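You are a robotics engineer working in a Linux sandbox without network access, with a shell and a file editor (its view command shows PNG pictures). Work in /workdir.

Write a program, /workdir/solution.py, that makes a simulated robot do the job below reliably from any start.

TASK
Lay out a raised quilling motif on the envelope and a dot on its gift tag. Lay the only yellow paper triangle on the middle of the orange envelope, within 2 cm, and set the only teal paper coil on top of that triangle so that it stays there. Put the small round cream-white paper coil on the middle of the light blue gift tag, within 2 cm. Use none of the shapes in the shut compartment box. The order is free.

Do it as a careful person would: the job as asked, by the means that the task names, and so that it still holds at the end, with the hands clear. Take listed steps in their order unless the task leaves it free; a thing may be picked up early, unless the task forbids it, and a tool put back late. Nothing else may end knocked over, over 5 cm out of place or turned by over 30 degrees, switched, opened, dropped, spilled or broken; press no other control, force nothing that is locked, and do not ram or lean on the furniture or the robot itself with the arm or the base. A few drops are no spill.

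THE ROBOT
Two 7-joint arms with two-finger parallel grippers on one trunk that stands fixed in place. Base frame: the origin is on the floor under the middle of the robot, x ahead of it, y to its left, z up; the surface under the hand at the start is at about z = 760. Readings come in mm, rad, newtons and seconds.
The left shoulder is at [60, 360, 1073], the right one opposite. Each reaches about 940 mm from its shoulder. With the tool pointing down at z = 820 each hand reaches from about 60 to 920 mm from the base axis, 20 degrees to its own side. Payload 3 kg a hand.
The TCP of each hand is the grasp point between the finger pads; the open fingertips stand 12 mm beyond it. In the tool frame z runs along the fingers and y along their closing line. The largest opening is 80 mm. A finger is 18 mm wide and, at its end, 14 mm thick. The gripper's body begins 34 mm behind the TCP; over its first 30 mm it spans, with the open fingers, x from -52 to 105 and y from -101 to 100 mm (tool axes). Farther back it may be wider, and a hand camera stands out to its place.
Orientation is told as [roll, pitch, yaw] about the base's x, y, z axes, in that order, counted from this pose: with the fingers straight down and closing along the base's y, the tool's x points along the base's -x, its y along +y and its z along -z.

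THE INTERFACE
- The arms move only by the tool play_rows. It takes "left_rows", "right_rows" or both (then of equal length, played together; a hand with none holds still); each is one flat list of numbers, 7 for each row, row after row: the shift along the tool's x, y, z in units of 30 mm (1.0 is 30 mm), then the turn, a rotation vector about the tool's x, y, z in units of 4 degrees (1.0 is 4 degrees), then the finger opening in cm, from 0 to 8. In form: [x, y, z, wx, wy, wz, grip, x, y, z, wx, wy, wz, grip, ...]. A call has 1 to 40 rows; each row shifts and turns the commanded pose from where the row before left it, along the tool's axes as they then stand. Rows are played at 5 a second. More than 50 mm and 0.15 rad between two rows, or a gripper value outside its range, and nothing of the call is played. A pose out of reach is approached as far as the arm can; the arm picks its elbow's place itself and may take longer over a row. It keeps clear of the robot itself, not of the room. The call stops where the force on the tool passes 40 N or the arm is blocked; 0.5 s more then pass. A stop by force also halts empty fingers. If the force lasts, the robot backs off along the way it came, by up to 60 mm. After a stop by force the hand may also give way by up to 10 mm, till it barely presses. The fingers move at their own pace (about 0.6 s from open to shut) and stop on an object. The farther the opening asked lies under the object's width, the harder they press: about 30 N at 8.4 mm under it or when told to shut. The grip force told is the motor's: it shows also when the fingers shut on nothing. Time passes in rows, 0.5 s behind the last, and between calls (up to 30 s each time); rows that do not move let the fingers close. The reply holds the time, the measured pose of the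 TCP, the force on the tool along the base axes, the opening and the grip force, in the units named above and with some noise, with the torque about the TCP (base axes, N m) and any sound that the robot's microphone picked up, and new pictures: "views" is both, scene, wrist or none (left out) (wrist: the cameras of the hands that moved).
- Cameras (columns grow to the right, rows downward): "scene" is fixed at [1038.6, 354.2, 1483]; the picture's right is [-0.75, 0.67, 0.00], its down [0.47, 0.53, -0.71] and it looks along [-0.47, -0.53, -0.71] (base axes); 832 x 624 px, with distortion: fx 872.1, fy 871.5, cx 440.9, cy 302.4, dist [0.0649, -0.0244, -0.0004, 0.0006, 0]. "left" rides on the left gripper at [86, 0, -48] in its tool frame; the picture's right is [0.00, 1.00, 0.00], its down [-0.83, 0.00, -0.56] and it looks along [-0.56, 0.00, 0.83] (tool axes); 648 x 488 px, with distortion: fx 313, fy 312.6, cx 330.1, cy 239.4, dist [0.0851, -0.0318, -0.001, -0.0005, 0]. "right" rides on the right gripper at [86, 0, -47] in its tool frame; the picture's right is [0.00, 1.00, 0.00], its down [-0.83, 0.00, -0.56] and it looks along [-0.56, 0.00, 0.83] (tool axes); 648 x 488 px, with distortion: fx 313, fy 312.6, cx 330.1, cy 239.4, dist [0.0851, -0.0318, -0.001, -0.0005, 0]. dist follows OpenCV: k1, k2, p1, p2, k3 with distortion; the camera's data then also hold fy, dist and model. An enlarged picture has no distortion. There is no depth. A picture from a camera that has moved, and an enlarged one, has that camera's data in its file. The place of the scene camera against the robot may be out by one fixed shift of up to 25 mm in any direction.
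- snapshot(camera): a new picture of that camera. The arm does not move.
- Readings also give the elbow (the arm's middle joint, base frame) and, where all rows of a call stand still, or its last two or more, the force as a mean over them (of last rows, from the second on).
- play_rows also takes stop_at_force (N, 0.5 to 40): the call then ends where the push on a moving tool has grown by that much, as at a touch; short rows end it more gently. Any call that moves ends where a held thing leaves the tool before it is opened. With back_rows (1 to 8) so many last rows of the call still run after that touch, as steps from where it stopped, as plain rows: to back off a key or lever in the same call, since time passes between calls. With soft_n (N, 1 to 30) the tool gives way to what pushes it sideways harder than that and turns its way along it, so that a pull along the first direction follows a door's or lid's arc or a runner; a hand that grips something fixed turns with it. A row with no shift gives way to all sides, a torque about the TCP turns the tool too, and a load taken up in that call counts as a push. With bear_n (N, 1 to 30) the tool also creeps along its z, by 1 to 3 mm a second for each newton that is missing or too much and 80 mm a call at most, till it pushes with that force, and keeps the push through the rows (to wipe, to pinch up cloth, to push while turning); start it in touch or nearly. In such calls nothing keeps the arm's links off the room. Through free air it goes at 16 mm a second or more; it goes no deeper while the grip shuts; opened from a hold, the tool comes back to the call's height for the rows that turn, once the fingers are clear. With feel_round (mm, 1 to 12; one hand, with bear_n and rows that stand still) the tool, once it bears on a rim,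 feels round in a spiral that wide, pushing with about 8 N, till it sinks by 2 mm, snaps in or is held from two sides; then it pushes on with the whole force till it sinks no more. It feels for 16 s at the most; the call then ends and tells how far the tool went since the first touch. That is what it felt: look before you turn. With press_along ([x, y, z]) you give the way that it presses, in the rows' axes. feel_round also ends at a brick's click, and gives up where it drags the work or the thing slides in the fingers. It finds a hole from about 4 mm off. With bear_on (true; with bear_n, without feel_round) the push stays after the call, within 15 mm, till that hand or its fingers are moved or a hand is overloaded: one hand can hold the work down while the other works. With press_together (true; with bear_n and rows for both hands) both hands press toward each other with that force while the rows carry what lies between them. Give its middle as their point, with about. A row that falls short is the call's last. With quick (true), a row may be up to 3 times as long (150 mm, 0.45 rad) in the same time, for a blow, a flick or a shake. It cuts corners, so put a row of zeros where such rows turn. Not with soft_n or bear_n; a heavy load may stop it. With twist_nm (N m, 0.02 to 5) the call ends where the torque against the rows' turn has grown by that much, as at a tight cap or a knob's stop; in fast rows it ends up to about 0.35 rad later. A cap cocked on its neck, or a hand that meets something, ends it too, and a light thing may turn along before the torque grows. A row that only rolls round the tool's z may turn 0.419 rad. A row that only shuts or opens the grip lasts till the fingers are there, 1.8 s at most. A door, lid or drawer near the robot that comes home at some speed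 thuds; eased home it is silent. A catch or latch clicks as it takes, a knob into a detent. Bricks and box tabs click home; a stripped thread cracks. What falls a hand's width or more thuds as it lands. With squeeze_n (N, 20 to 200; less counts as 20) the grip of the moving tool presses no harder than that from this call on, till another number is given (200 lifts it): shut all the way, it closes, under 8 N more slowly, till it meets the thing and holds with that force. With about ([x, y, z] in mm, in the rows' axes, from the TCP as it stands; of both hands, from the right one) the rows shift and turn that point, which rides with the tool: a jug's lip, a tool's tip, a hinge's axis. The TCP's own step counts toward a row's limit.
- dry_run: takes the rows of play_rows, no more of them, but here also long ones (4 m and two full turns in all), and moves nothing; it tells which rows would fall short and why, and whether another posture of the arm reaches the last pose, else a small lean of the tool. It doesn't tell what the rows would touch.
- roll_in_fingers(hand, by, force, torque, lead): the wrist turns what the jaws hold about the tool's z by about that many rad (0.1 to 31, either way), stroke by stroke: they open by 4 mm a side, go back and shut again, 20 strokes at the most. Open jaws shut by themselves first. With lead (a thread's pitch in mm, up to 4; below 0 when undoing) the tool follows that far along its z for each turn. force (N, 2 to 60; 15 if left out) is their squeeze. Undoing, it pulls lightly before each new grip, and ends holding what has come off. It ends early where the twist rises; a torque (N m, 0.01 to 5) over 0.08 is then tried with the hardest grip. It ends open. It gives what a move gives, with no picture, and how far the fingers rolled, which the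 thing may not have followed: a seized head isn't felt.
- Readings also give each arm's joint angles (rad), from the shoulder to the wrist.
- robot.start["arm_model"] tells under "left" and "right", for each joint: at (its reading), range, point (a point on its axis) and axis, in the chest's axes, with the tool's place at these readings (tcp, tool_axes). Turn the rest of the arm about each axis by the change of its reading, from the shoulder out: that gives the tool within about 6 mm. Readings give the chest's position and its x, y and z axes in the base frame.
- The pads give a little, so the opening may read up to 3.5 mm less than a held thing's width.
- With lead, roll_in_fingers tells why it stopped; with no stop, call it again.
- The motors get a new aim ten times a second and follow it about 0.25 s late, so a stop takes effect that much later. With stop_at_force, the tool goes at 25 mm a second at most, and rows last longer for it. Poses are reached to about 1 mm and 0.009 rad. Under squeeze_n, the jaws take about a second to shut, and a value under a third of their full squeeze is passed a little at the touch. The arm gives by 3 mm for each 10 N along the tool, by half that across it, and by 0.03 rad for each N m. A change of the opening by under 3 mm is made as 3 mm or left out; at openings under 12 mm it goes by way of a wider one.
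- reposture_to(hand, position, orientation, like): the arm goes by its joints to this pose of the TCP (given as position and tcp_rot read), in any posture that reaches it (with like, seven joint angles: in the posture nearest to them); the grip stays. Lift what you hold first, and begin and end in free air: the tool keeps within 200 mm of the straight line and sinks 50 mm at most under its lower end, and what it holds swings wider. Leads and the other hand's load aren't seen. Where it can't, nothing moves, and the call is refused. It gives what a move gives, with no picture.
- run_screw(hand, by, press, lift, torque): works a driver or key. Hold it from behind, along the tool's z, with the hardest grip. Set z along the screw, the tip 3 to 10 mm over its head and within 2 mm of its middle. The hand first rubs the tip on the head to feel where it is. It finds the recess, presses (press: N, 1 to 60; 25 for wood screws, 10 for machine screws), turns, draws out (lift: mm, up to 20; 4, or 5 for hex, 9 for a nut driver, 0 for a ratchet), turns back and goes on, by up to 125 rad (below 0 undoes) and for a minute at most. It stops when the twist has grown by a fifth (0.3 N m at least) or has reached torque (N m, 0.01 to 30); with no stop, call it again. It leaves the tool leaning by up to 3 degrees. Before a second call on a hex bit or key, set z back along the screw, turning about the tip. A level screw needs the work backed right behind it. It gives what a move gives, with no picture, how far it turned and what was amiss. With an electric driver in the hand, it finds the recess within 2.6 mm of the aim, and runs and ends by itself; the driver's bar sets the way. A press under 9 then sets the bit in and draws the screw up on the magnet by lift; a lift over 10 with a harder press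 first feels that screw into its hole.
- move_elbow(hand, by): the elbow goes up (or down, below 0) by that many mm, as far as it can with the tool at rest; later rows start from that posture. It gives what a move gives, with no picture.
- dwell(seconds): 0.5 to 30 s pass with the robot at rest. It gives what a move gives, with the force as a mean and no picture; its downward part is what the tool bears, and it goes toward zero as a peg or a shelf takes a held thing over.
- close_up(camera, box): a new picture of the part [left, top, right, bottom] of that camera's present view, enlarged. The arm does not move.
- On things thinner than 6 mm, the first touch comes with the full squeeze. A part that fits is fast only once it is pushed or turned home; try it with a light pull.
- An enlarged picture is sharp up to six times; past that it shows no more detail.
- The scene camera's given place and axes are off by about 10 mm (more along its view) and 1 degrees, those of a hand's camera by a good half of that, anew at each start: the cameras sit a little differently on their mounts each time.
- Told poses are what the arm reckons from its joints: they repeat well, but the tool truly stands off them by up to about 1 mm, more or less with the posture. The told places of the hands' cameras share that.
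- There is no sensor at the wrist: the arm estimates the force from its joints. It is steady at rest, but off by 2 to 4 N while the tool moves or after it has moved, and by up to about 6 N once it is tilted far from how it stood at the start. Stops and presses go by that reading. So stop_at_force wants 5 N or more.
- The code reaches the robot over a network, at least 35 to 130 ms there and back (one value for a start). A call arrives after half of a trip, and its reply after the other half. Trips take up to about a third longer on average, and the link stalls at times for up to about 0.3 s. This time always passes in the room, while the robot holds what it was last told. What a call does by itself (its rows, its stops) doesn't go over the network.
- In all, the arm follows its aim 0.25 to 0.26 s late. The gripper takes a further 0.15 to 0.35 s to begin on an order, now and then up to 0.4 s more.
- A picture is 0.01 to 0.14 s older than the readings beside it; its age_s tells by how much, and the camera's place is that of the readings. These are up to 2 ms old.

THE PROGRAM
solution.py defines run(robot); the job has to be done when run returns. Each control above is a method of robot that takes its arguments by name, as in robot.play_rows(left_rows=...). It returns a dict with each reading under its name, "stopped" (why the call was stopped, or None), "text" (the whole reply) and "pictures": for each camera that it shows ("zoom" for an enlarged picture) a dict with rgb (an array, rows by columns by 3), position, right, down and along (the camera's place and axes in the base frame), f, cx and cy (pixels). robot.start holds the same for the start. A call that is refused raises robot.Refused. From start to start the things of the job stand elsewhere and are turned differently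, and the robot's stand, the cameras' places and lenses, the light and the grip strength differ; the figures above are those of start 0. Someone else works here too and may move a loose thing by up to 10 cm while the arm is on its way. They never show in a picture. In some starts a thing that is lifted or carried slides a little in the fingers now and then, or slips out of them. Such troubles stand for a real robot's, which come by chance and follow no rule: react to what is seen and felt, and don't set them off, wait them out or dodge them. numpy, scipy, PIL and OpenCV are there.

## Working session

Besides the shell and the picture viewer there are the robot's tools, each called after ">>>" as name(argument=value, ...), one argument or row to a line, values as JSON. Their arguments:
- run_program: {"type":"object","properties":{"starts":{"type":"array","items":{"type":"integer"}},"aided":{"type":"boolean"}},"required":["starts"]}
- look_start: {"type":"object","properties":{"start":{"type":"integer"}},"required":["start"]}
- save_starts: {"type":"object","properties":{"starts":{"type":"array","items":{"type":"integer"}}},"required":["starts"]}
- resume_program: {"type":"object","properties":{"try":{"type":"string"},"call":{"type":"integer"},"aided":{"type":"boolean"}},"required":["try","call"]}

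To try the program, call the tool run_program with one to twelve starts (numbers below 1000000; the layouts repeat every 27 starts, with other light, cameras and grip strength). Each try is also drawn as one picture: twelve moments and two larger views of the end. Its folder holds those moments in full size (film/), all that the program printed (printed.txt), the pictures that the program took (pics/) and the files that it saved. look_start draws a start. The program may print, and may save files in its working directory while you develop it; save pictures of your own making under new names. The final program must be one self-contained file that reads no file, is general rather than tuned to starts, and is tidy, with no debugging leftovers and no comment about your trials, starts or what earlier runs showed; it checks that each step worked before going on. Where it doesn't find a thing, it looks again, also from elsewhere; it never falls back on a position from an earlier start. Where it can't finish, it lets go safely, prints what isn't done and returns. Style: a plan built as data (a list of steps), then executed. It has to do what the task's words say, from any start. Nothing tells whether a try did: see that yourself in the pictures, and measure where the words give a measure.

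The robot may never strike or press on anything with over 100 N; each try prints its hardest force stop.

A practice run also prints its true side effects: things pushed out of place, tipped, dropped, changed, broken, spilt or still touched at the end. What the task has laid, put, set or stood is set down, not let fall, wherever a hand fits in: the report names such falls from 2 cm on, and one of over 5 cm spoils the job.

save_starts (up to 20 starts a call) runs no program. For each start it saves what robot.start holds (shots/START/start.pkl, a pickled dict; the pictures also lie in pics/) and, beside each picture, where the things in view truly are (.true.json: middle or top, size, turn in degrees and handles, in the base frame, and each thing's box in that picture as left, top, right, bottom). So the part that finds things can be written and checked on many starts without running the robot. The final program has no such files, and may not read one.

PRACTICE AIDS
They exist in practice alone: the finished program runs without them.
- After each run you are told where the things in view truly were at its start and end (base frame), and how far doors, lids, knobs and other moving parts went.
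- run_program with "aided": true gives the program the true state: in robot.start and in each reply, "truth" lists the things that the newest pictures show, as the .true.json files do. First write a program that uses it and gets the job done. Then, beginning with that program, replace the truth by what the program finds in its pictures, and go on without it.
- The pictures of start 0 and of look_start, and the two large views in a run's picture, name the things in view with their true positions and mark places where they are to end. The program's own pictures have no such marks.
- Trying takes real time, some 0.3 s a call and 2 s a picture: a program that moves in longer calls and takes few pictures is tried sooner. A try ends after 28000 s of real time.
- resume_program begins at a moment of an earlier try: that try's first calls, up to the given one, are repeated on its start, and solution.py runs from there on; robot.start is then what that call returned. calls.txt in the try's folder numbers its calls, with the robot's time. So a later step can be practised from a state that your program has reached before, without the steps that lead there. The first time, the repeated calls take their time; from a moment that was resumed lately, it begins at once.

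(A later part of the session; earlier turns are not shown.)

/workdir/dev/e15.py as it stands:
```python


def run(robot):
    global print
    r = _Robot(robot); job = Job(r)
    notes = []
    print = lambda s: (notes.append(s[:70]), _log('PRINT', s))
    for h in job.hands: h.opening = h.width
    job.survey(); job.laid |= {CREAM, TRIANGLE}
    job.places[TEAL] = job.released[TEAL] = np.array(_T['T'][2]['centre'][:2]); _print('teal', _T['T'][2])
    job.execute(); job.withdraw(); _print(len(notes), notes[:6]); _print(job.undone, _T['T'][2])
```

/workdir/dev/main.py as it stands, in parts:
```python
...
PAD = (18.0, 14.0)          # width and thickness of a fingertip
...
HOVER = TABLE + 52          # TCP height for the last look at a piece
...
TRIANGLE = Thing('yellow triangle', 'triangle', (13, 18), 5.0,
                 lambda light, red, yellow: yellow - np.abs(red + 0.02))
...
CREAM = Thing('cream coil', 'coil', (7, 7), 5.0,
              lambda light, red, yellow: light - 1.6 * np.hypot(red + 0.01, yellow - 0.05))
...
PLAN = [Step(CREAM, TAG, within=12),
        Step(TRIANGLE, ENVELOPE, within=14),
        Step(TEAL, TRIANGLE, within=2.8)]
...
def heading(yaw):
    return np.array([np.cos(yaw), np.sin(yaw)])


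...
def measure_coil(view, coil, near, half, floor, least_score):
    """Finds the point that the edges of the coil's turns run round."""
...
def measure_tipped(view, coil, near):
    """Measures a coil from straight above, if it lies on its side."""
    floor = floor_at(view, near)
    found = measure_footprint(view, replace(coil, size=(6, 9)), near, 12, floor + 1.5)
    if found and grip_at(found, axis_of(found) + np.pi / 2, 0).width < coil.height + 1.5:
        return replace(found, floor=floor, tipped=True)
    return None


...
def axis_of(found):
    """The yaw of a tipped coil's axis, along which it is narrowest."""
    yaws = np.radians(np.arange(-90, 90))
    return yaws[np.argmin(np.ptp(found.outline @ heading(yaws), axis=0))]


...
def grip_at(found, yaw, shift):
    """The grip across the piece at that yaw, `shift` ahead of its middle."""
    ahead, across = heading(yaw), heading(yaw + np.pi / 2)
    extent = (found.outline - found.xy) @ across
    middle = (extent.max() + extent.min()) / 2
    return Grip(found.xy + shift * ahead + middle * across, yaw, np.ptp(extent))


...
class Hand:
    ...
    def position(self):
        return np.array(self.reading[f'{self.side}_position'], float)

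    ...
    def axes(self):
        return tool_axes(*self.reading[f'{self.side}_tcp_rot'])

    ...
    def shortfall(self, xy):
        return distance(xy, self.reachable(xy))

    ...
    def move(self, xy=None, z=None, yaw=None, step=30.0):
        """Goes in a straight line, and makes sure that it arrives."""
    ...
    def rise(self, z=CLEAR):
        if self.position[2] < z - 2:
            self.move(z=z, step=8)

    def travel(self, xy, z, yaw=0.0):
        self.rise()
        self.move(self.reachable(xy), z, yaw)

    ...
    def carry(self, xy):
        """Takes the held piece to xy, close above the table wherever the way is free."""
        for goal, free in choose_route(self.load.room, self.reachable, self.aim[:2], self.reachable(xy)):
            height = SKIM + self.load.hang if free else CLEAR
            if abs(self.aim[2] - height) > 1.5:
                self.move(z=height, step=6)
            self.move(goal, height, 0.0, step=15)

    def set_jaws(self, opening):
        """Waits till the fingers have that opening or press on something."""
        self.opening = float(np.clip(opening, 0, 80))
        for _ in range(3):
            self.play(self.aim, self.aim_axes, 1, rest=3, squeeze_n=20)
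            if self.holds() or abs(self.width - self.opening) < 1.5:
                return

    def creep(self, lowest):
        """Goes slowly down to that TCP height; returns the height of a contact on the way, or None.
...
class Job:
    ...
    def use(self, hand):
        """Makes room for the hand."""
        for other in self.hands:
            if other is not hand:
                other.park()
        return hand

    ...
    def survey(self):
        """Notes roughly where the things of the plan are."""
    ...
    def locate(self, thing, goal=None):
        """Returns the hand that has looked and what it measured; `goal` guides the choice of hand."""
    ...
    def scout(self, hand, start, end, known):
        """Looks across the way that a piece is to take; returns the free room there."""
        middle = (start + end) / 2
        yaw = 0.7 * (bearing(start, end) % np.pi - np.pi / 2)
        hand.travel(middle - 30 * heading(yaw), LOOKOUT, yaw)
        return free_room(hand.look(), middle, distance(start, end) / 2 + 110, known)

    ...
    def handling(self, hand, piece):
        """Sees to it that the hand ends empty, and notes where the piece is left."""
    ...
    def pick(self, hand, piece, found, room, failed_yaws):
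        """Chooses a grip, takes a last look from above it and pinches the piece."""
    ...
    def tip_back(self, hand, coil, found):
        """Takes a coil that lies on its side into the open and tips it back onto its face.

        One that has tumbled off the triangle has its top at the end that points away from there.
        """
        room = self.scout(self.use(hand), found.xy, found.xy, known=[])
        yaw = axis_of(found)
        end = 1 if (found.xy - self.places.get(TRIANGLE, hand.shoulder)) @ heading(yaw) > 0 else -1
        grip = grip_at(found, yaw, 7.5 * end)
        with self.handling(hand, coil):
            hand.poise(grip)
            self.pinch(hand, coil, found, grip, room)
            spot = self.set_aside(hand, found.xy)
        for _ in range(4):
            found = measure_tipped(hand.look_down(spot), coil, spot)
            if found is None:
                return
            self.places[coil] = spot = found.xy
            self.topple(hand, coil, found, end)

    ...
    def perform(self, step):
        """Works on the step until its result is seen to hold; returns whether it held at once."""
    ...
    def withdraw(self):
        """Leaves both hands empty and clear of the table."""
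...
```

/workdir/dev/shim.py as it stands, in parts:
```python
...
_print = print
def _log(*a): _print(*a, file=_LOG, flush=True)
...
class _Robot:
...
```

```bash
cd /workdir; cut -c1-200 runs/056_start309/log.txt | head -70; echo; cut -c1-200 runs/055_start309/log.txt | head -48
```

```text
   truth tri [640.0, 53.0, 764.0] 124.0
   truth env [651.0, 50.0, 760.0] -91.0
   truth teal [656.0, 51.0, 765.0] -86.0
   truth cream [604.0, -181.0, 763.0] 130.0
   truth tag [605.0, -180.0, 760.0] 95.0
    #1 left [370.1 201.2 999.4] yaw -0.01 w 18.8 0.1 F [ 0.7 -0.3  0.4]  t 313.4
    #2 snapshot left
    #3 left [ 599.5  200.9 1000.7] yaw 0.00 w 18.8 0.0 F [-0.1 -1.   1.8]  t 316.2
    #4 snapshot left
    #5 left [ 448.9  450.6 1000.1] yaw 0.00 w 18.8 0.1 F [ 0.3 -0.9  0.6]  t 319.4
    #6 right [ 369.8 -200.4 1000.1] yaw -0.01 w 18.1 0.0 F [ 0.4 -1.3  1.5]  t 322.2
    #7 snapshot right
    #8 right [ 600.3 -200.1  999.8] yaw -0.01 w 18.1 0.1 F [-2.5 -0.8  1.4]  t 325.2
    #9 snapshot right
rough_places [view orange envelope] => [[2.48 [601.1  78.2]]]
rough_places [view orange envelope] => [[0.05 [640.7  44.9]]]
rough_places [view orange envelope] => []
rough_places [view orange envelope] => [[1.26 [660.3  38.4]]]
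rough_places [view light blue tag] => []
rough_places [view light blue tag] => []
rough_places [view light blue tag] => [[1.82 [ 597.  -181.6]]]
rough_places [view light blue tag] => [[0.16 [ 614.8 -180.7]]]
rough_places [view cream coil] => []
rough_places [view cream coil] => []
rough_places [view cream coil] => []
rough_places [view cream coil] => [[3.14 [669.9  57.2]] [3.39 [ 752.9 -473.9]] [4.13 [705.3  47. ]]]
rough_places [view teal coil] => []
rough_places [view teal coil] => [[1.25 [646.8  45. ]] [4.03 [701.4 513.3]] [4.18 [699.9 486.1]]]
rough_places [view teal coil] => []
rough_places [view teal coil] => [[1.07 [667.1  54.1]]]
rough_places [view yellow triangle] => []
rough_places [view yellow triangle] => []
rough_places [view yellow triangle] => []
rough_places [view yellow triangle] => [[1.37 [650.6  48.1]]]
    #10 right [704.6  56.7 834.8] yaw -0.01 w 18.1 0.1 F [-3.  -0.5  1.9]  t 336.3
    #11 close_up right
measure [view cream coil [669.9  57.2] 42 761.00] => None
examine [view cream coil [669.9  57.2] 42] => None
    #12 right [689.8  57.3 929.9] yaw -0.01 w 18.1 0.0 F [-0.1 -0.5  0.3]  t 338.9
    #13 snapshot right
      * cream [604.0, -181.0, 763.0] -> [605.0, -180.0, 760.0] yaw 95.0 tilt 0
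      * tag [605.0, -180.0, 760.0] -> [703.0, 66.0, 762.0] yaw -90.0 tilt 0
rough_places [view cream coil] => [[4.73 [704.7  50.6]]]
    #14 right [739.8  50.5 835.6] yaw -0.01 w 18.1 0.0 F [-1.2  0.6  1. ]  t 341.3
      * tag [703.0, 66.0, 762.0] -> [753.0, 55.0, 762.0] yaw -90.0 tilt 0
    #15 close_up right
measure [view cream coil [704.7  50.6] 42 761.00] => None
examine [view cream coil [704.7  50.6] 42] => None
    #16 right [ 370.  -200.7 1000. ] yaw -0.01 w 18.1 0.1 F [-1.1  1.6  0.4]  t 346.2
locate [ cream coil [ 614.8 -180.7]] RAISED KeyError('yaw')
fault [ cream coil] RAISED KeyError('yaw')

   truth tri [640.0, 53.0, 764.0] 124.0
   truth env [651.0, 50.0, 760.0] -91.0
   truth teal [656.0, 51.0, 765.0] -86.0
   truth cream [604.0, -181.0, 763.0] 130.0
   truth tag [605.0, -180.0, 760.0] 95.0
    #1 left [370.3 201.8 999.3] yaw -0.01 w 18.8 0.1 F [ 0.2 -0.9 -0.3]  t 313.4
    #2 left [ 370.1  200.  1000.1] yaw 0.00 w 18.8 0.1 F [ 0.6 -1.2  0.4]  t 314.6
    #3 snapshot left
    #4 left [ 599.8  199.5 1000.5] yaw 0.00 w 18.8 0.1 F [ 0.5 -1.2  1. ]  t 317.4
    #5 snapshot left
    #6 left [ 449.2  449.6 1000. ] yaw 0.00 w 18.8 0.0 F [ 0.  -0.3  0.5]  t 320.6
    #7 right [ 369.7 -200.4 1000.5] yaw -0.01 w 18.1 0.1 F [-0.3 -0.7  2.9]  t 323.5
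    #8 snapshot right
    #9 right [ 600.6 -200.3 1000.1] yaw -0.01 w 18.1 0.0 F [-1.3  1.7 -0.6]  t 326.3
    #10 snapshot right
rough_places [view teal coil] => []
rough_places [view teal coil] => [[1.21 [646.7  45.2]] [3.40 [701.9 515. ]] [4.05 [699.6 486. ]]]
rough_places [view teal coil] => []
rough_places [view teal coil] => [[1.25 [667.   54.6]]]
rough_places [view orange envelope] => []
rough_places [view orange envelope] => [[0.05 [641.  45.]]]
rough_places [view orange envelope] => []
rough_places [view orange envelope] => [[1.25 [660.6  38.2]]]
rough_places [view light blue tag] => []
rough_places [view light blue tag] => []
rough_places [view light blue tag] => [[1.77 [ 597.7 -181.6]]]
rough_places [view light blue tag] => [[0.15 [ 615.  -179.9]]]
rough_places [view yellow triangle] => []
rough_places [view yellow triangle] => []
rough_places [view yellow triangle] => []
rough_places [view yellow triangle] => [[1.03 [649.3  48.8]]]
rough_places [view cream coil] => [[5.33 [585.5  39. ]]]
rough_places [view cream coil] => []
rough_places [view cream coil] => []
rough_places [view cream coil] => [[2.54 [ 615.1 -180. ]] [3.71 [ 753.  -473.5]] [4.15 [705.5  47.2]]]
    #11 right [ 649.7 -179.9  834.8] yaw -0.01 w 18.1 0.1 F [-0.7  0.4  2.3]  t 336.2
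    #12 close_up right
measure [view cream coil [ 615.1 -180. ] 42 760.00] => S([ 613.5 -179.9],760.0)
measure [view yellow triangle [ 613.5 -179.9] 24 760.00] => None
examine [view cream coil [ 615.1 -180. ] 42] => S([ 613.5 -179.9],760.0)
    #13 right [ 648.2 -180.1  835. ] yaw -0.01 w 18.1 0.0 F [0.2 0.1 2.5]  t 338.1
    #14 close_up right
measure [view cream coil [ 613.5 -179.9] 34 760.00] => S([ 613.7 -179.7],760.0)
    #15 right [ 614.  -179.8  812.2] yaw 0.90 w 18.1 0.1 F [ 0.1 -0.2  1.7]  t 341.3
    #16 close_up right
measure [view cream coil [ 613.5 -179.9] 34 760.00] => S([ 609.  -172.5],760.0)
    #17 right [ 614.  -179.5  812.1] yaw 0.00 w 18.1 0.0 F [-0.7  1.   1.9]  t 344.6
    #18 close_up right
```

```bash
cd /workdir; python3 - <<'E'
p='dev/shim.py'; s=open(p).read()
s=s.replace("        if T:\n","        if T and [t['name'] for t in T[:5]] == ['quilled triangle', 'gift envelope', 'quilled coil', 'quilled coil', 'gift tag']:\n")
open(p,'w').write(s)
E
cat dev/main.py dev/shim.py dev/e15.py > solution.py
```

```text
(no output)
```

>>> resume_program(
  try="045_start309",
  call=187,
  aided=true,
)

```text
start 309: the program ran to its end; ended at 516 s after 121 calls; force stops 0; side effects: none; picture: runs/057_start309/film.png
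truly, at the start (base frame, mm): quilled triangle middle [501.0, 205.0, 762.0], turned 119.0 degrees; gift envelope middle [650.0, 50.0, 760.0], turned -91.0 degrees; quilled coil middle [497.0, 288.0, 762.0], turned -30.0 degrees; quilled coil middle [428.0, -88.0, 762.0], turned 129.0 degrees; gift tag middle [605.0, -180.0, 760.0], turned 94.0 degrees; craft glue tip cap middle [620.0, -250.0, 767.0], turned -90.0 degrees; orange envelope flap middle [649.0, -34.0, 760.0], turned to -0.0 degrees (shut 0.0, open 178.0); craft glue bottle middle [578.0, -15.0, 772.0], turned -20.0 degrees; orange envelope end middle [649.0, -24.0, 761.0], turned to -0.6 degrees (shut 0.0, open 70.0); quilled triangle middle [621.0, 193.0, 762.0], turned -90.0 degrees; gift tag middle [690.0, -350.0, 760.0], turned -82.0 degrees; craft glue nozzle middle [593.0, 28.0, 772.0], turned -20.0 degrees; quilled triangle middle [750.0, 0.0, 763.0], turned -90.0 degrees; orange envelope end middle [651.0, 124.0, 760.0], turned to 0.1 degrees (shut 0.0, open 70.0); quilled triangle middle [743.0, 26.0, 762.0], turned -90.0 degrees; quilled triangle middle [703.0, 66.0, 762.0], turned -90.0 degrees
truly, at the end (base frame, mm): quilled triangle middle [640.0, 53.0, 764.0], turned 124.0 degrees; gift envelope middle [651.0, 50.0, 760.0], turned -91.0 degrees; quilled coil middle [640.0, 51.0, 769.0], turned -92.0 degrees; quilled coil middle [604.0, -181.0, 763.0], turned 130.0 degrees; gift tag middle [605.0, -180.0, 760.0], turned 95.0 degrees; green envelope end middle [596.0, -529.0, 760.0], turned to 0.1 degrees (shut 0.0, open 70.0); gift envelope middle [670.0, -525.0, 760.0], turned 3.0 degrees; craft glue tip cap middle [620.0, -250.0, 767.0], turned -90.0 degrees; gift tag middle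 [690.0, -350.0, 760.0], turned -82.0 degrees; green envelope end middle [744.0, -521.0, 761.0], turned to -0.6 degrees (shut 0.0, open 70.0); quilled triangle middle [621.0, 193.0, 762.0], turned -90.0 degrees; compartment box middle [772.0, 495.0, 772.0], turned -90.0 degrees
truly, parts that move: orange envelope flap turns from 0 (shut) to 178 (open) degrees: -0 at the start, -0 to -0 on the way, -0 at the end; orange envelope end turns from 0 (shut) to 70 (open) degrees: -0.6 at the start, -0.6 to -0.6 on the way, -0.6 at the end; orange envelope end turns from 0 (shut) to 70 (open) degrees: 0.1 at the start, 0 to 0.1 on the way, 0.1 at the end; orange envelope end turns from 0 (shut) to 70 (open) degrees: -0.6 at the start, -1.1 to -0.6 on the way, -0.6 at the end; green envelope end turns from 0 (shut) to 70 (open) degrees: 0.1 at the start, 0.1 to 0.1 on the way, 0.1 at the end; green envelope end turns from 0 (shut) to 70 (open) degrees: -0.6 at the start, -0.6 to -0.6 on the way, -0.6 at the end; orange envelope end turns from 0 (shut) to 70 (open) degrees: 0.1 at the start, -0.6 to 0.1 on the way, -0.6 at the end; tweezer leg turns from 0 (shut) to 6 (open) degrees: -0 at the start, -0 to -0 on the way, -0 at the end
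teal {'name': 'quilled coil', 'centre': [656.0, 51.0, 765.0], 'size': [8.0, 8.0, 5.0], 'yaw': -86.0, 'tilt': 34, 'foot_top_z': [761.0, 770.0]}
0 []
{} {'name': 'quilled coil', 'centre': [640.0, 51.0, 769.0], 'size': [8.0, 8.0, 5.0], 'yaw': -92.0, 'tilt': 0, 'foot_top_z': [766.0, 771.0]}
```

```bash
cd /workdir; cp dev/main.py dev/good_057.py; cat dev/main.py dev/shim.py dev/e14.py > solution.py
```

```text
(no output)
```

>>> run_program(
  starts=[111,112,113],
  aided=true,
)

```text
start 111: the program ran to its end; ended at 775 s after 447 calls; force stops 0; side effects: cream coil tipped; picture: runs/058_start111/film.png
truly, at the start (base frame, mm): quilled triangle middle [611.0, 122.0, 762.0], turned 139.0 degrees; gift envelope middle [750.0, 0.0, 760.0], turned -91.0 degrees; quilled coil middle [607.0, 249.0, 762.0], turned -128.0 degrees; quilled coil middle [542.0, -99.0, 762.0], turned -57.0 degrees; gift tag middle [708.0, -179.0, 760.0], turned -146.0 degrees; tweezer leg middle [714.0, 394.0, 765.0], turned to -0.0 degrees (shut 0.0, open 6.0); craft tweezers middle [720.0, 394.0, 765.0], turned -78.0 degrees; craft glue tip cap middle [720.0, -300.0, 767.0], turned -90.0 degrees; quilled triangle middle [824.0, 367.0, 766.0], turned -90.0 degrees; quilled triangle middle [721.0, 143.0, 762.0], turned -90.0 degrees; craft glue bottle middle [678.0, -65.0, 772.0], turned -20.0 degrees; quilled triangle middle [825.0, 394.0, 766.0], turned -90.0 degrees; quilled triangle middle [825.0, 431.0, 766.0], turned -90.0 degrees; quilled triangle middle [848.0, 365.0, 766.0], turned -90.0 degrees; quilled triangle middle [828.0, 458.0, 766.0], turned -90.0 degrees; quilled triangle middle [853.0, 434.0, 766.0], turned -90.0 degrees
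truly, at the end (base frame, mm): quilled triangle middle [750.0, 0.0, 764.0], turned 157.0 degrees; gift envelope middle [751.0, 0.0, 760.0], turned -91.0 degrees; quilled coil middle [607.0, 249.0, 762.0], turned -128.0 degrees; quilled coil middle [769.0, 3.0, 765.0], turned -88.0 degrees; gift tag middle [708.0, -179.0, 760.0], turned -146.0 degrees; tweezer leg middle [714.0, 394.0, 765.0], turned to -0.0 degrees (shut 0.0, open 6.0); craft tweezers middle [720.0, 394.0, 765.0], turned -78.0 degrees; green envelope end middle [696.0, -579.0, 760.0], turned to 0.1 degrees (shut 0.0, open 70.0); craft glue tip cap middle [720.0, -300.0, 767.0], turned -90.0 degrees; felt pen middle [726.0, 612.0, 765.0], turned -16.0 degrees; gift envelope middle [770.0, -575.0, 760.0], turned 3.0 degrees; gift tag middle [790.0, -400.0, 760.0], turned -82.0 degrees; pen cap middle [778.0, 597.0, 765.0], turned -16.0 degrees; quilled triangle middle [825.0, 431.0, 766.0], turned -90.0 degrees; quilled triangle middle [828.0, 458.0, 766.0], turned -90.0 degrees; quilled triangle middle [825.0, 394.0, 766.0], turned -90.0 degrees
truly, parts that move: tweezer leg turns from 0 (shut) to 6 (open) degrees: -0 at the start, -0 to -0 on the way, -0 at the end; compartment box lid turns from 0 (shut) to 115 (open) degrees: -0 at the start, -0 to -0 on the way, -0 at the end; green envelope end turns from 0 (shut) to 70 (open) degrees: 0.1 at the start, 0.1 to 0.1 on the way, 0.1 at the end; orange envelope end turns from 0 (shut) to 70 (open) degrees: 0.1 at the start, -0.7 to 0.1 on the way, -0.6 at the end; orange envelope flap turns from 0 (shut) to 178 (open) degrees: -0 at the start, -0 to -0 on the way, -0 at the end; orange envelope end turns from 0 (shut) to 70 (open) degrees: -0.6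 at the start, -1.1 to -0.6 on the way, -0.6 at the end; orange envelope end turns from 0 (shut) to 70 (open) degrees: 0.1 at the start, 0 to 0.1 on the way, 0.1 at the end; orange envelope end turns from 0 (shut) to 70 (open) degrees: -1.1 at the start, -1.1 to -0.6 on the way, -0.6 at the end
0 crea d 1.0 tilt 90 z 765 dist 14 => tilt 0 z 763 off 1 tri 1 calls 123  []
1 crea d 3.0 tilt 90 z 765 dist 19 => tilt 90 z 765 off 192 tri 0 calls 175 FAILED ['cream coil is out of reach.', 'cream coil is out of reach.', 'cream coil is out of reach.', 'cream coil is out of reach.', 'cream coil is out of reach.']

start 112: the program ran to its end; ended at 1727 s after 858 calls; force stops 0; side effects: none; picture: runs/058_start112/film.png
truly, at the start (base frame, mm): quilled triangle middle [468.0, 66.0, 762.0], turned -90.0 degrees; gift envelope middle [650.0, 0.0, 760.0], turned -91.0 degrees; quilled coil middle [524.0, 25.0, 762.0], turned -76.0 degrees; quilled coil middle [333.0, -215.0, 762.0], turned -172.0 degrees; gift tag middle [565.0, -302.0, 760.0], turned -93.0 degrees; craft glue tip cap middle [620.0, -300.0, 767.0], turned -90.0 degrees; quilled triangle middle [621.0, 143.0, 762.0], turned -90.0 degrees; orange envelope end middle [651.0, 74.0, 760.0], turned to 0.1 degrees (shut 0.0, open 70.0); gift tag middle [690.0, -400.0, 760.0], turned -82.0 degrees; craft glue nozzle middle [593.0, -22.0, 772.0], turned -20.0 degrees; quilled triangle middle [703.0, 16.0, 762.0], turned -90.0 degrees; quilled triangle middle [724.0, 45.0, 762.0], turned -90.0 degrees; craft glue bottle middle [578.0, -65.0, 772.0], turned -20.0 degrees; green envelope end middle [596.0, -579.0, 760.0], turned to 0.1 degrees (shut 0.0, open 70.0); quilled triangle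 middle [744.0, 28.0, 762.0], turned -90.0 degrees; orange envelope end middle [649.0, -74.0, 761.0], turned to -0.6 degrees (shut 0.0, open 70.0)
truly, at the end (base frame, mm): quilled triangle middle [652.0, 0.0, 764.0], turned -23.0 degrees; gift envelope middle [650.0, 0.0, 760.0], turned -91.0 degrees; quilled coil middle [524.0, 25.0, 762.0], turned -76.0 degrees; quilled coil middle [300.0, -112.0, 762.0], turned -68.0 degrees; gift tag middle [565.0, -302.0, 760.0], turned -93.0 degrees; craft tweezers middle [620.0, 394.0, 765.0], turned -78.0 degrees; tweezer leg middle [614.0, 394.0, 765.0], turned to -0.0 degrees (shut 0.0, open 6.0); green envelope end middle [596.0, -579.0, 760.0], turned to 0.1 degrees (shut 0.0, open 70.0); craft glue tip cap middle [620.0, -300.0, 767.0], turned -90.0 degrees; gift tag middle [690.0, -400.0, 760.0], turned -82.0 degrees; gift envelope middle [670.0, -575.0, 760.0], turned 3.0 degrees; compartment box middle [772.0, 445.0, 772.0], turned -90.0 degrees; green envelope end middle [744.0, -571.0, 761.0], turned to -0.6 degrees (shut 0.0, open 70.0); quilled triangle middle [621.0, 143.0, 762.0], turned -90.0 degrees
truly, parts that move: orange envelope end turns from 0 (shut) to 70 (open) degrees: 0.1 at the start, 0 to 0.1 on the way, 0.1 at the end; green envelope end turns from 0 (shut) to 70 (open) degrees: 0.1 at the start, -0.6 to 0.1 on the way, 0.1 at the end; orange envelope end turns from 0 (shut) to 70 (open) degrees: -0.6 at the start, -1.1 to -0.5 on the way, -0.7 at the end; orange envelope flap turns from 0 (shut) to 178 (open) degrees: -0 at the start, -0 to -0 on the way, -0 at the end; green envelope end turns from 0 (shut) to 70 (open) degrees: 0.1 at the start, 0.1 to 0.1 on the way, 0.1 at the end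; orange envelope end turns from 0 (shut) to 70 (open) degrees: 0.1 at the start, -0.7 to 0.1 on the way, -0.7 at the end; tweezer leg turns from 0 (shut) to 6 (open) degrees: -0 at the start, -0 to -0 on the way, -0 at the end; green envelope end turns from 0 (shut) to 70 (open) degrees: -0.6 at the start, -0.6 to -0.6 on the way, -0.6 at the end
0 crea d 2.7 tilt 90 z 765 dist 16 => tilt 0 z 762 off 326 tri 1 calls 735 FAILED ['cream coil lies on its side.', 'cream coil lies on its side.', 'right hand felt nothing under it.', 'right hand felt nothing under it.', 'cream coil lies on its side.']

start 113: the program ran to its end; ended at 741 s after 470 calls; force stops 0; side effects: cream coil tipped; picture: runs/058_start113/film.png
truly, at the start (base frame, mm): quilled triangle middle [384.0, 43.0, 762.0], turned -19.0 degrees; gift envelope middle [650.0, -50.0, 760.0], turned -91.0 degrees; quilled coil middle [487.0, -31.0, 762.0], turned 50.0 degrees; quilled coil middle [425.0, -171.0, 762.0], turned 102.0 degrees; gift tag middle [737.0, -293.0, 760.0], turned 45.0 degrees; craft glue tip cap middle [620.0, -350.0, 767.0], turned -90.0 degrees; quilled triangle middle [621.0, 93.0, 762.0], turned -90.0 degrees; craft glue nozzle middle [593.0, -72.0, 772.0], turned -20.0 degrees; orange envelope end middle [651.0, 24.0, 760.0], turned to 0.1 degrees (shut 0.0, open 70.0); craft glue bottle middle [578.0, -115.0, 772.0], turned -20.0 degrees; gift tag middle [690.0, -450.0, 760.0], turned -82.0 degrees; quilled triangle middle [703.0, -34.0, 762.0], turned -90.0 degrees; quilled triangle middle [723.0, -4.0, 762.0], turned -90.0 degrees; orange envelope end middle [649.0, -124.0, 761.0], turned to -0.6 degrees (shut 0.0, open 70.0); orange envelope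 flap middle [649.0, -134.0, 760.0], turned to -0.0 degrees (shut 0.0, open 178.0); green envelope end middle [596.0, -629.0, 760.0], turned to 0.1 degrees (shut 0.0, open 70.0)
truly, at the end (base frame, mm): quilled triangle middle [652.0, -51.0, 764.0], turned -19.0 degrees; gift envelope middle [650.0, -50.0, 760.0], turned -91.0 degrees; quilled coil middle [487.0, -31.0, 762.0], turned 50.0 degrees; quilled coil middle [647.0, -60.0, 765.0], turned -180.0 degrees; gift tag middle [737.0, -293.0, 760.0], turned 45.0 degrees; craft tweezers middle [620.0, 344.0, 765.0], turned -78.0 degrees; craft glue tip cap middle [620.0, -350.0, 767.0], turned -90.0 degrees; tweezer leg middle [614.0, 344.0, 765.0], turned to -0.0 degrees (shut 0.0, open 6.0); green envelope end middle [596.0, -629.0, 760.0], turned to 0.1 degrees (shut 0.0, open 70.0); gift tag middle [690.0, -450.0, 760.0], turned -82.0 degrees; gift envelope middle [670.0, -625.0, 760.0], turned 3.0 degrees; compartment box middle [772.0, 395.0, 772.0], turned -90.0 degrees; green envelope end middle [744.0, -621.0, 761.0], turned to -0.6 degrees (shut 0.0, open 70.0); craft glue bottle middle [578.0, -115.0, 772.0], turned -20.0 degrees; orange envelope flap middle [649.0, -134.0, 760.0], turned to -0.0 degrees (shut 0.0, open 178.0)
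truly, parts that move: orange envelope end turns from 0 (shut) to 70 (open) degrees: 0.1 at the start, 0 to 0.1 on the way, 0.1 at the end; orange envelope end turns from 0 (shut) to 70 (open) degrees: -0.6 at the start, -1.1 to -0.5 on the way, -0.7 at the end; orange envelope flap turns from 0 (shut) to 178 (open) degrees: -0 at the start, -0 to -0 on the way, -0 at the end; green envelope end turns from 0 (shut) to 70 (open) degrees: 0.1 at the start, 0.1 to 0.1 on the way, 0.1 at the end; green envelope end turns from 0 (shut) to 70 (open) degrees: 0.1 at the start, 0.1 to 0.1 on the way, 0.1 at the end; tweezer leg turns from 0 (shut) to 6 (open) degrees: -0 at the start, -0 to -0 on the way, -0 at the end; orange envelope end turns from 0 (shut) to 70 (open) degrees: 0.1 at the start, -0.7 to 0.1 on the way, -0.7 at the end; green envelope end turns from 0 (shut) to 70 (open) degrees: -0.6 at the start, -0.6 to -0.6 on the way, -0.6 at the end
0 crea d 0.6 tilt 90 z 765 dist 10 => tilt 90 z 765 off 250 tri 0 calls 345 FAILED ['cream coil is no longer where it was.', 'cream coil is no longer where it was.', 'cream coil is no longer where it was.', 'cream coil is no longer where it was.', 'cream coil is no longer where it was.']
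```

```bash
cd /workdir; f=runs/058_start111/log.txt; n=$(grep -n "drop 1" $f | cut -d: -f1); tail -n +$n $f | grep -v "^measure \[" | cut -c1-170 | sed -n 38,75p
```

```text
examine [view yellow triangle [752.   -1.1] 30] => S([752.2  -0.9],761.0)
locate [ yellow triangle [750.4  -1.1]] => [right S([752.2  -0.9],761.0)]
    #273 right [720.   -1.  930.4] yaw -0.00 w 20.2 0.0 F [ 1.1 -0.3  0.5]  t 503.0
    #274 snapshot right
locate [ orange envelope [752.2  -0.9]] => [right S([751.3  -0.4],760.0)]
fault [ yellow triangle] => None
fault [ cream coil] => it has not been set down there
    #275 right [773.   -9.9 835.1] yaw -0.00 w 20.2 0.0 F [1.4 0.3 0.2]  t 505.1
    #276 close_up right
examine [view cream coil [764.5   3.4] 30] => None
    #277 right [782.5 -60.3 835.1] yaw -1.30 w 20.2 0.1 F [2.  0.4 1.2]  t 509.2
    #278 close_up right
measure_tipped [view cream coil [764.5   3.4]] => None
examine [view cream coil [764.5   3.4] 24] => None
    #279 right [771.   -3.1 930.7] yaw 0.00 w 20.2 0.1 F [ 0.5 -0.2 -0.6]  t 513.3
    #280 snapshot right
rough_places [view cream coil] => [[0.92 [771.5   3. ]]]
    #281 right [774.6 -11.9 834.9] yaw 0.00 w 20.2 0.2 F [0.2 0.  0.6]  t 515.6
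    #282 close_up right
examine [view cream coil [771.5   3. ] 30] => None
    #283 right [789.  -60.6 835.4] yaw -1.30 w 20.2 0.1 F [1.6 0.1 0.6]  t 519.6
    #284 close_up right
measure_tipped [view cream coil [771.5   3. ]] => S([769.7   3.5],761.0)
locate [ cream coil [ 708.6 -179.9]] => [right S([769.7   3.5],761.0)]
    #285 right [753.   28.2 999.7] yaw -1.10 w 20.2 0.0 F [ 1.8 -0.5  1. ]  t 522.5
    #286 snapshot right
    #287 right [753.   28.1 999.5] yaw -1.10 w 20.2 0.2 F [ 1.8 -0.5  1.1]  t 524.0
    #288 right [753.   28.1 999.5] yaw -1.10 w 20.2 0.1 F [ 1.8 -0.5  1.1]  t 525.4
    #289 right [753.   28.1 999.5] yaw -1.10 w 20.2 0.1 F [ 1.7 -0.5  1.1]  t 526.8
    #290 right [769.8  -0.7 812. ] yaw 0.00 w 20.2 0.0 F [ 1.6 -0.5  0.4]  t 530.0
tip_back [ right cream coil S([769.7   3.5],761.0)] RAISED Setback('the cream coil is out of reach')
carry_out [ cream coil []] RAISED Setback('the cream coil is out of reach')
PRINT Setback: the cream coil is out of reach.
fault [ cream coil] => it has not been set down there
    #291 right [776.2 -14.6 835.5] yaw 0.00 w 20.2 0.0 F [0.2 0.5 0.3]  t 531.2
    #292 close_up right
examine [view cream coil [769.8  -0.7] 30] => None
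    #293 right [787.8 -64.3 836.2] yaw -1.29 w 20.2 0.0 F [ 0.9 -0.1 -0.4]  t 535.4
```

```bash
cd /workdir; f=runs/058_start112/log.txt; n=$(grep -n "drop 0" $f | cut -d: -f1); tail -n +$n $f | grep -E "^measure_tipped|^topple|^tip_back|PRINT|\* cream|^locate \[ cream|^pick" | cut -c1-150 | sed -n 1,90p
```

```text
locate [ cream coil [650.   -0.1]] => [right S([ 564.3 -299.7],760.0)]
pick [ right cream coil S([ 564.3 -299.7],760.0)  []] => None
      * cream [565.0, -300.0, 763.0] -> [566.0, -300.0, 773.0] yaw -176.0 tilt 2
      * cream [566.0, -300.0, 773.0] -> [657.0, -38.0, 774.0] yaw -176.0 tilt 1
      * cream [657.0, -38.0, 774.0] -> [650.0, 35.0, 774.0] yaw -176.0 tilt 1
      * cream [650.0, 35.0, 775.0] -> [645.0, 9.0, 775.0] yaw -176.0 tilt 1
      * cream [645.0, 9.0, 775.0] -> [640.0, 10.0, 765.0] yaw -133.0 tilt 90
measure_tipped [view cream coil [642.9   8.6]] => None
measure_tipped [view cream coil [639.7  10.7]] => S([639.3  11.3],761.0)
locate [ cream coil [ 564.  -301.1]] => [right S([639.3  11.3],761.0)]
      * cream [641.0, 11.0, 765.0] -> [641.0, 11.0, 799.0] yaw -136.0 tilt 90
      * cream [641.0, 11.0, 799.0] -> [626.0, 32.0, 799.0] yaw -90.0 tilt 91
      * cream [626.0, 32.0, 799.0] -> [626.0, 32.0, 775.0] yaw -89.0 tilt 91
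      * cream [626.0, 32.0, 775.0] -> [602.0, 52.0, 775.0] yaw -89.0 tilt 91
      * cream [602.0, 52.0, 775.0] -> [584.0, 31.0, 774.0] yaw -89.0 tilt 91
      * cream [584.0, 31.0, 774.0] -> [584.0, 31.0, 770.0] yaw -89.0 tilt 91
      * cream [584.0, 31.0, 770.0] -> [584.0, 31.0, 764.0] yaw -89.0 tilt 91
measure_tipped [view cream coil [582.6  30.7]] => S([583.3  31.9],760.0)
      * cream [584.0, 31.0, 764.0] -> [597.0, 30.0, 764.0] yaw -92.0 tilt 90
topple [ right cream coil S([583.3  31.9],760.0) -1] => None
measure_tipped [view cream coil [583.3  31.9]] => None
tip_back [ right cream coil S([639.3  11.3],761.0)] => None
measure_tipped [view cream coil [583.3  31.9]] => None
measure_tipped [view cream coil [597.2  31.1]] => S([595.7  31.1],760.0)
locate [ cream coil [ 564.  -301.1]] => [right S([595.7  31.1],760.0)]
PRINT Checked: the cream coil lies on its side.
measure_tipped [view cream coil [595.7  31.1]] => S([595.9  31.1],760.0)
locate [ cream coil [ 564.  -301.1]] => [right S([595.9  31.1],760.0)]
      * cream [597.0, 31.0, 765.0] -> [597.0, 31.0, 799.0] yaw -93.0 tilt 90
      * cream [597.0, 31.0, 799.0] -> [573.0, 14.0, 799.0] yaw -88.0 tilt 91
      * cream [573.0, 14.0, 799.0] -> [548.0, -4.0, 799.0] yaw -88.0 tilt 91
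      * cream [548.0, -4.0, 799.0] -> [549.0, -4.0, 771.0] yaw -88.0 tilt 91
      * cream [549.0, -4.0, 771.0] -> [549.0, -5.0, 764.0] yaw -88.0 tilt 91
measure_tipped [view cream coil [547.5  -4.2]] => S([547.7  -3.6],760.0)
      * cream [549.0, -5.0, 764.0] -> [551.0, -5.0, 764.0] yaw -89.0 tilt 90
topple [ right cream coil S([547.7  -3.6],760.0) -1] => None
measure_tipped [view cream coil [547.7  -3.6]] => S([550.1  -3.6],760.0)
      * cream [551.0, -5.0, 764.0] -> [560.0, -4.0, 764.0] yaw -89.0 tilt 90
topple [ right cream coil S([550.1  -3.6],760.0) -1] => None
measure_tipped [view cream coil [550.1  -3.6]] => S([558.6  -3.3],760.0)
      * cream [560.0, -4.0, 764.0] -> [567.0, -4.0, 764.0] yaw -90.0 tilt 90
topple [ right cream coil S([558.6  -3.3],760.0) -1] => None
measure_tipped [view cream coil [558.6  -3.3]] => S([566.4  -3.4],760.0)
      * cream [567.0, -4.0, 764.0] -> [571.0, -4.0, 764.0] yaw -90.0 tilt 90
topple [ right cream coil S([566.4  -3.4],760.0) -1] => None
tip_back [ right cream coil S([595.9  31.1],760.0)] => None
measure_tipped [view cream coil [566.4  -3.4]] => S([570.1  -2.9],760.0)
locate [ cream coil [ 564.  -301.1]] => [right S([570.1  -2.9],760.0)]
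PRINT Checked: the cream coil lies on its side.
measure_tipped [view cream coil [570.1  -2.9]] => S([570.4  -3.2],760.0)
locate [ cream coil [ 564.  -301.1]] => [right S([570.4  -3.2],760.0)]
      * cream [571.0, -3.0, 764.0] -> [571.0, -3.0, 799.0] yaw -89.0 tilt 90
      * cream [571.0, -3.0, 799.0] -> [539.0, -26.0, 800.0] yaw -89.0 tilt 91
      * cream [539.0, -26.0, 800.0] -> [538.0, -26.0, 774.0] yaw -89.0 tilt 90
      * cream [538.0, -26.0, 774.0] -> [532.0, -31.0, 774.0] yaw -89.0 tilt 90
      * cream [532.0, -31.0, 774.0] -> [522.0, -37.0, 774.0] yaw -89.0 tilt 90
      * cream [522.0, -37.0, 774.0] -> [522.0, -37.0, 771.0] yaw -89.0 tilt 90
      * cream [522.0, -37.0, 771.0] -> [522.0, -37.0, 764.0] yaw -89.0 tilt 90
measure_tipped [view cream coil [521.2 -37.6]] => S([521.  -36.8],760.0)
      * cream [522.0, -38.0, 764.0] -> [527.0, -37.0, 764.0] yaw -90.0 tilt 90
topple [ right cream coil S([521.  -36.8],760.0) -1] => None
measure_tipped [view cream coil [521.  -36.8]] => S([526.6 -36.6],760.0)
      * cream [527.0, -37.0, 764.0] -> [536.0, -37.0, 764.0] yaw -90.0 tilt 90
topple [ right cream coil S([526.6 -36.6],760.0) -1] => None
measure_tipped [view cream coil [526.6 -36.6]] => S([534.9 -36.3],760.0)
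      * cream [536.0, -37.0, 764.0] -> [542.0, -38.0, 764.0] yaw -90.0 tilt 90
topple [ right cream coil S([534.9 -36.3],760.0) -1] => None
measure_tipped [view cream coil [534.9 -36.3]] => S([540.9 -36.6],760.0)
      * cream [542.0, -38.0, 764.0] -> [550.0, -37.0, 762.0] yaw -157.0 tilt 0
topple [ right cream coil S([540.9 -36.6],760.0) -1] => None
tip_back [ right cream coil S([570.4  -3.2],760.0)] => None
locate [ cream coil [ 564.  -301.1]] => [right S([549.3 -36.7],760.0)]
PRINT Checked: the cream coil lies 265 mm from the middle of the light blue tag.
measure_tipped [view cream coil [549.2 -36.7]] => S([549.7 -36.5],760.0)
locate [ cream coil [ 563.3 -301.3]] => [right S([549.7 -36.5],760.0)]
      * cream [550.0, -37.0, 763.0] -> [550.0, -38.0, 797.0] yaw -157.0 tilt 0
      * cream [550.0, -38.0, 797.0] -> [518.0, -49.0, 797.0] yaw -67.0 tilt 1
      * cream [518.0, -49.0, 797.0] -> [518.0, -49.0, 772.0] yaw -67.0 tilt 1
      * cream [518.0, -49.0, 772.0] -> [512.0, -50.0, 773.0] yaw -67.0 tilt 1
      * cream [512.0, -50.0, 773.0] -> [523.0, -27.0, 773.0] yaw -67.0 tilt 1
      * cream [523.0, -27.0, 773.0] -> [523.0, -27.0, 769.0] yaw -67.0 tilt 1
      * cream [523.0, -27.0, 769.0] -> [523.0, -27.0, 763.0] yaw -67.0 tilt 0
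      * cream [523.0, -27.0, 764.0] -> [523.0, -27.0, 762.0] yaw -67.0 tilt 0
measure_tipped [view cream coil [521.2 -27.2]] => S([521.9 -25.9],760.0)
      * cream [523.0, -27.0, 762.0] -> [523.0, -23.0, 762.0] yaw -68.0 tilt 0
topple [ right cream coil S([521.9 -25.9],760.0) 1] => None
measure_tipped [view cream coil [521.9 -25.9]] => S([522.  -22.4],760.0)
      * cream [523.0, -23.0, 762.0] -> [523.0, -18.0, 762.0] yaw -68.0 tilt 0
topple [ right cream coil S([522.  -22.4],760.0) 1] => None
measure_tipped [view cream coil [522.  -22.4]] => S([522.  -17.5],760.0)
```

```bash
cd /workdir; f=runs/058_start113/log.txt; n=$(grep -n "drop 0" $f | cut -d: -f1); tail -n +$n $f | grep -E "^measure|close_up|^topple|^tip_back|PRINT|\* cream|^locate \[ cream|^pick|^examine" | cut -c1-150 | sed -n 14,50p
```

```text
      * cream [730.0, -280.0, 796.0] -> [730.0, -279.0, 773.0] yaw 107.0 tilt 0
      * cream [730.0, -279.0, 773.0] -> [670.0, -162.0, 774.0] yaw 107.0 tilt 0
      * cream [670.0, -162.0, 774.0] -> [650.0, -16.0, 774.0] yaw 107.0 tilt 0
      * cream [650.0, -16.0, 774.0] -> [647.0, -56.0, 774.0] yaw 107.0 tilt 0
      * cream [647.0, -56.0, 774.0] -> [647.0, -60.0, 765.0] yaw -180.0 tilt 90
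    #125 close_up right
measure [view yellow triangle [650.1 -50.2] 30 761.00] => S([650.3 -50. ],761.0)
examine [view yellow triangle [650.1 -50.2] 30] => S([650.3 -50. ],761.0)
    #129 close_up right
measure [view cream coil [647.8 -55.5] 30 761.00] => None
examine [view cream coil [647.8 -55.5] 30] => None
    #131 close_up right
measure_tipped [view cream coil [647.8 -55.5]] => None
measure [view cream coil [647.8 -55.5] 24 761.00] => None
examine [view cream coil [647.8 -55.5] 24] => None
    #135 close_up right
measure [view cream coil [647.4 -60.1] 30 761.00] => None
examine [view cream coil [647.4 -60.1] 30] => None
    #137 close_up right
measure_tipped [view cream coil [647.4 -60.1]] => None
measure [view cream coil [647.4 -60.1] 24 761.00] => S([647.8 -49.6],761.0)
measure [view yellow triangle [647.8 -49.6] 24 761.00] => S([650.2 -50.1],761.0)
examine [view cream coil [647.4 -60.1] 24] => S([647.5 -49.2],766.0)
    #139 close_up right
measure [view cream coil [647.5 -49.2] 10 761.00] => None
measure [view cream coil [647.5 -49.2] 10 766.00] => None
locate [ cream coil [ 736.7 -292.9]] => [right S([647.5 -49.2],766.0)]
    #148 close_up right
measure [view cream coil [647.5 -49.2] 24 766.00] => None
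pick [ right cream coil S([647.5 -49.2],766.0)  [-1.40]] RAISED Setback('the cream coil is no longer where it was')
PRINT Setback: the cream coil is no longer where it was.
    #150 close_up right
measure [view cream coil [646.2 -43.1] 30 761.00] => None
examine [view cream coil [646.2 -43.1] 30] => None
    #152 close_up right
measure_tipped [view cream coil [646.2 -43.1]] => None
measure [view cream coil [646.2 -43.1] 24 761.00] => None
```

```bash
cd /workdir; python3 - <<'E'
p='dev/main.py'; s=open(p).read()
old='''    if found and grip_at(found, axis_of(found) + np.pi / 2, 0).width < coil.height + 1.5:
        return replace(found, floor=floor, tipped=True)
    return None
'''
new='''    if found is None or grip_at(found, axis_of(found) + np.pi / 2, 0).width > coil.height + 1.5:
        return None
    face = measure_coil(view, coil, found.xy, 7, floor, least_score=0.45)
    return None if face else replace(found, floor=floor, tipped=True)
'''
assert old in s
s=s.replace(old,new)
old='''        grip = grip_at(found, yaw, 7.5 * end)
'''
new='''        grip = min((grip_at(found, yaw, shift * end) for shift in (7.5, 4, 0)),
                   key=lambda grip: max(hand.shortfall(grip.xy), 6))
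'''
assert old in s
s=s.replace(old,new)
open(p,'w').write(s)
E
cat > dev/e16.py <<'E'

# ---- topple parameters for the cream coil
def _truth(i): return _T['T'][i]
PAR = [(4, 0.6), (5, 0.6), (4, 1.0), (3, 1.0), (5.5, 0.35), (5, 1.0)]
def run(robot):
    global print
    r = _Robot(robot)
    rng = np.random.default_rng(int(robot.start['left_position'][0] * 10) + 2)
    job = Job(r); job.survey()
    job.perform(PLAN[1])
    print = lambda s: _log('PRINT', s)
    coil = CREAM; n = [int(rng.integers(6))]
    def topple(hand, coil, found, end):
        h, slope = PAR[n[0] % len(PAR)]; n[0] += 1
        yaw = axis_of(found)
        stroke = np.append(-end * heading(yaw), slope)
        contact = np.append(found.xy - stroke[:2] * (PAD[0] + coil.height) / 2, found.floor + hand.tip + h)
        first, last = contact - 2.5 * stroke, contact + 8 * stroke
        hand.set_jaws(0)
        hand.travel(first, HOVER, yaw)
        hand.move(z=first[2] + 7, step=6)
        hand.creep(first[2])
        c0 = np.array(_truth(3)['centre'][:2]); out = []
        for p in np.linspace(first, last, 8)[1:]:
            hand.move(p, p[2], step=2)
            t = _truth(3)
            out.append(f"{(hand.position[:2] - c0) @ stroke[:2] + 11.5:.1f}/{hand.position[2] - hand.tip - found.floor:.1f}:{(t['centre'][:2] - c0) @ stroke[:2]:.0f},{t['tilt']}")
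        hand.rise()
        _print(h, slope, 'tip %.1f' % hand.tip, ' '.join(out), '=>', _truth(3)['tilt'])
    job.topple = topple
    for k in range(7):
        try:
            job.places[coil] = np.array(_truth(3)['centre'][:2])
            if 45 < _truth(3)['tilt'] < 135:
                job.released[coil] = job.places[coil]; job.laid.discard(coil)
                hand, found = job.locate(coil, job.places[TRIANGLE])
                if found.tipped: job.tip_back(hand, coil, found)
                else: _print('not seen as tipped'); break
                continue
            hand, found = job.locate(coil, job.places[TRIANGLE])
            if found.tipped: _print('FALSE TIPPED'); break
            _, target = job.locate(TRIANGLE, found.xy)
            room = job.scout(job.use(hand), found.xy, target.xy, [(coil, found), (TRIANGLE, target)])
            with job.handling(hand, coil):
                job.pick(hand, coil, found, room, [])
                a = rng.uniform(0, 2 * np.pi); d = rng.uniform(1.8, 2.8)
                edge = max((s for s in np.arange(0, 14, .2) if cv2.pointPolygonTest(target.outline, tuple(map(float, target.xy + s * heading(a))), False) >= 0))
                load = hand.load
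                hand.carry(target.xy + [0, 34]); over = 766 + load.hang + 5; hand.move(z=over, step=6)
                hand.move(target.xy + (edge + d) * heading(a) - hand.axes[:2, :2] @ load.offset, over, step=6)
                hand.load = None; hand.set_jaws(20)
            hand.rise()
        except Setback as e:
            _print('setback', e)
    job.withdraw()
E
cat dev/main.py dev/shim.py dev/e16.py > solution.py
```

```text
(no output)
```

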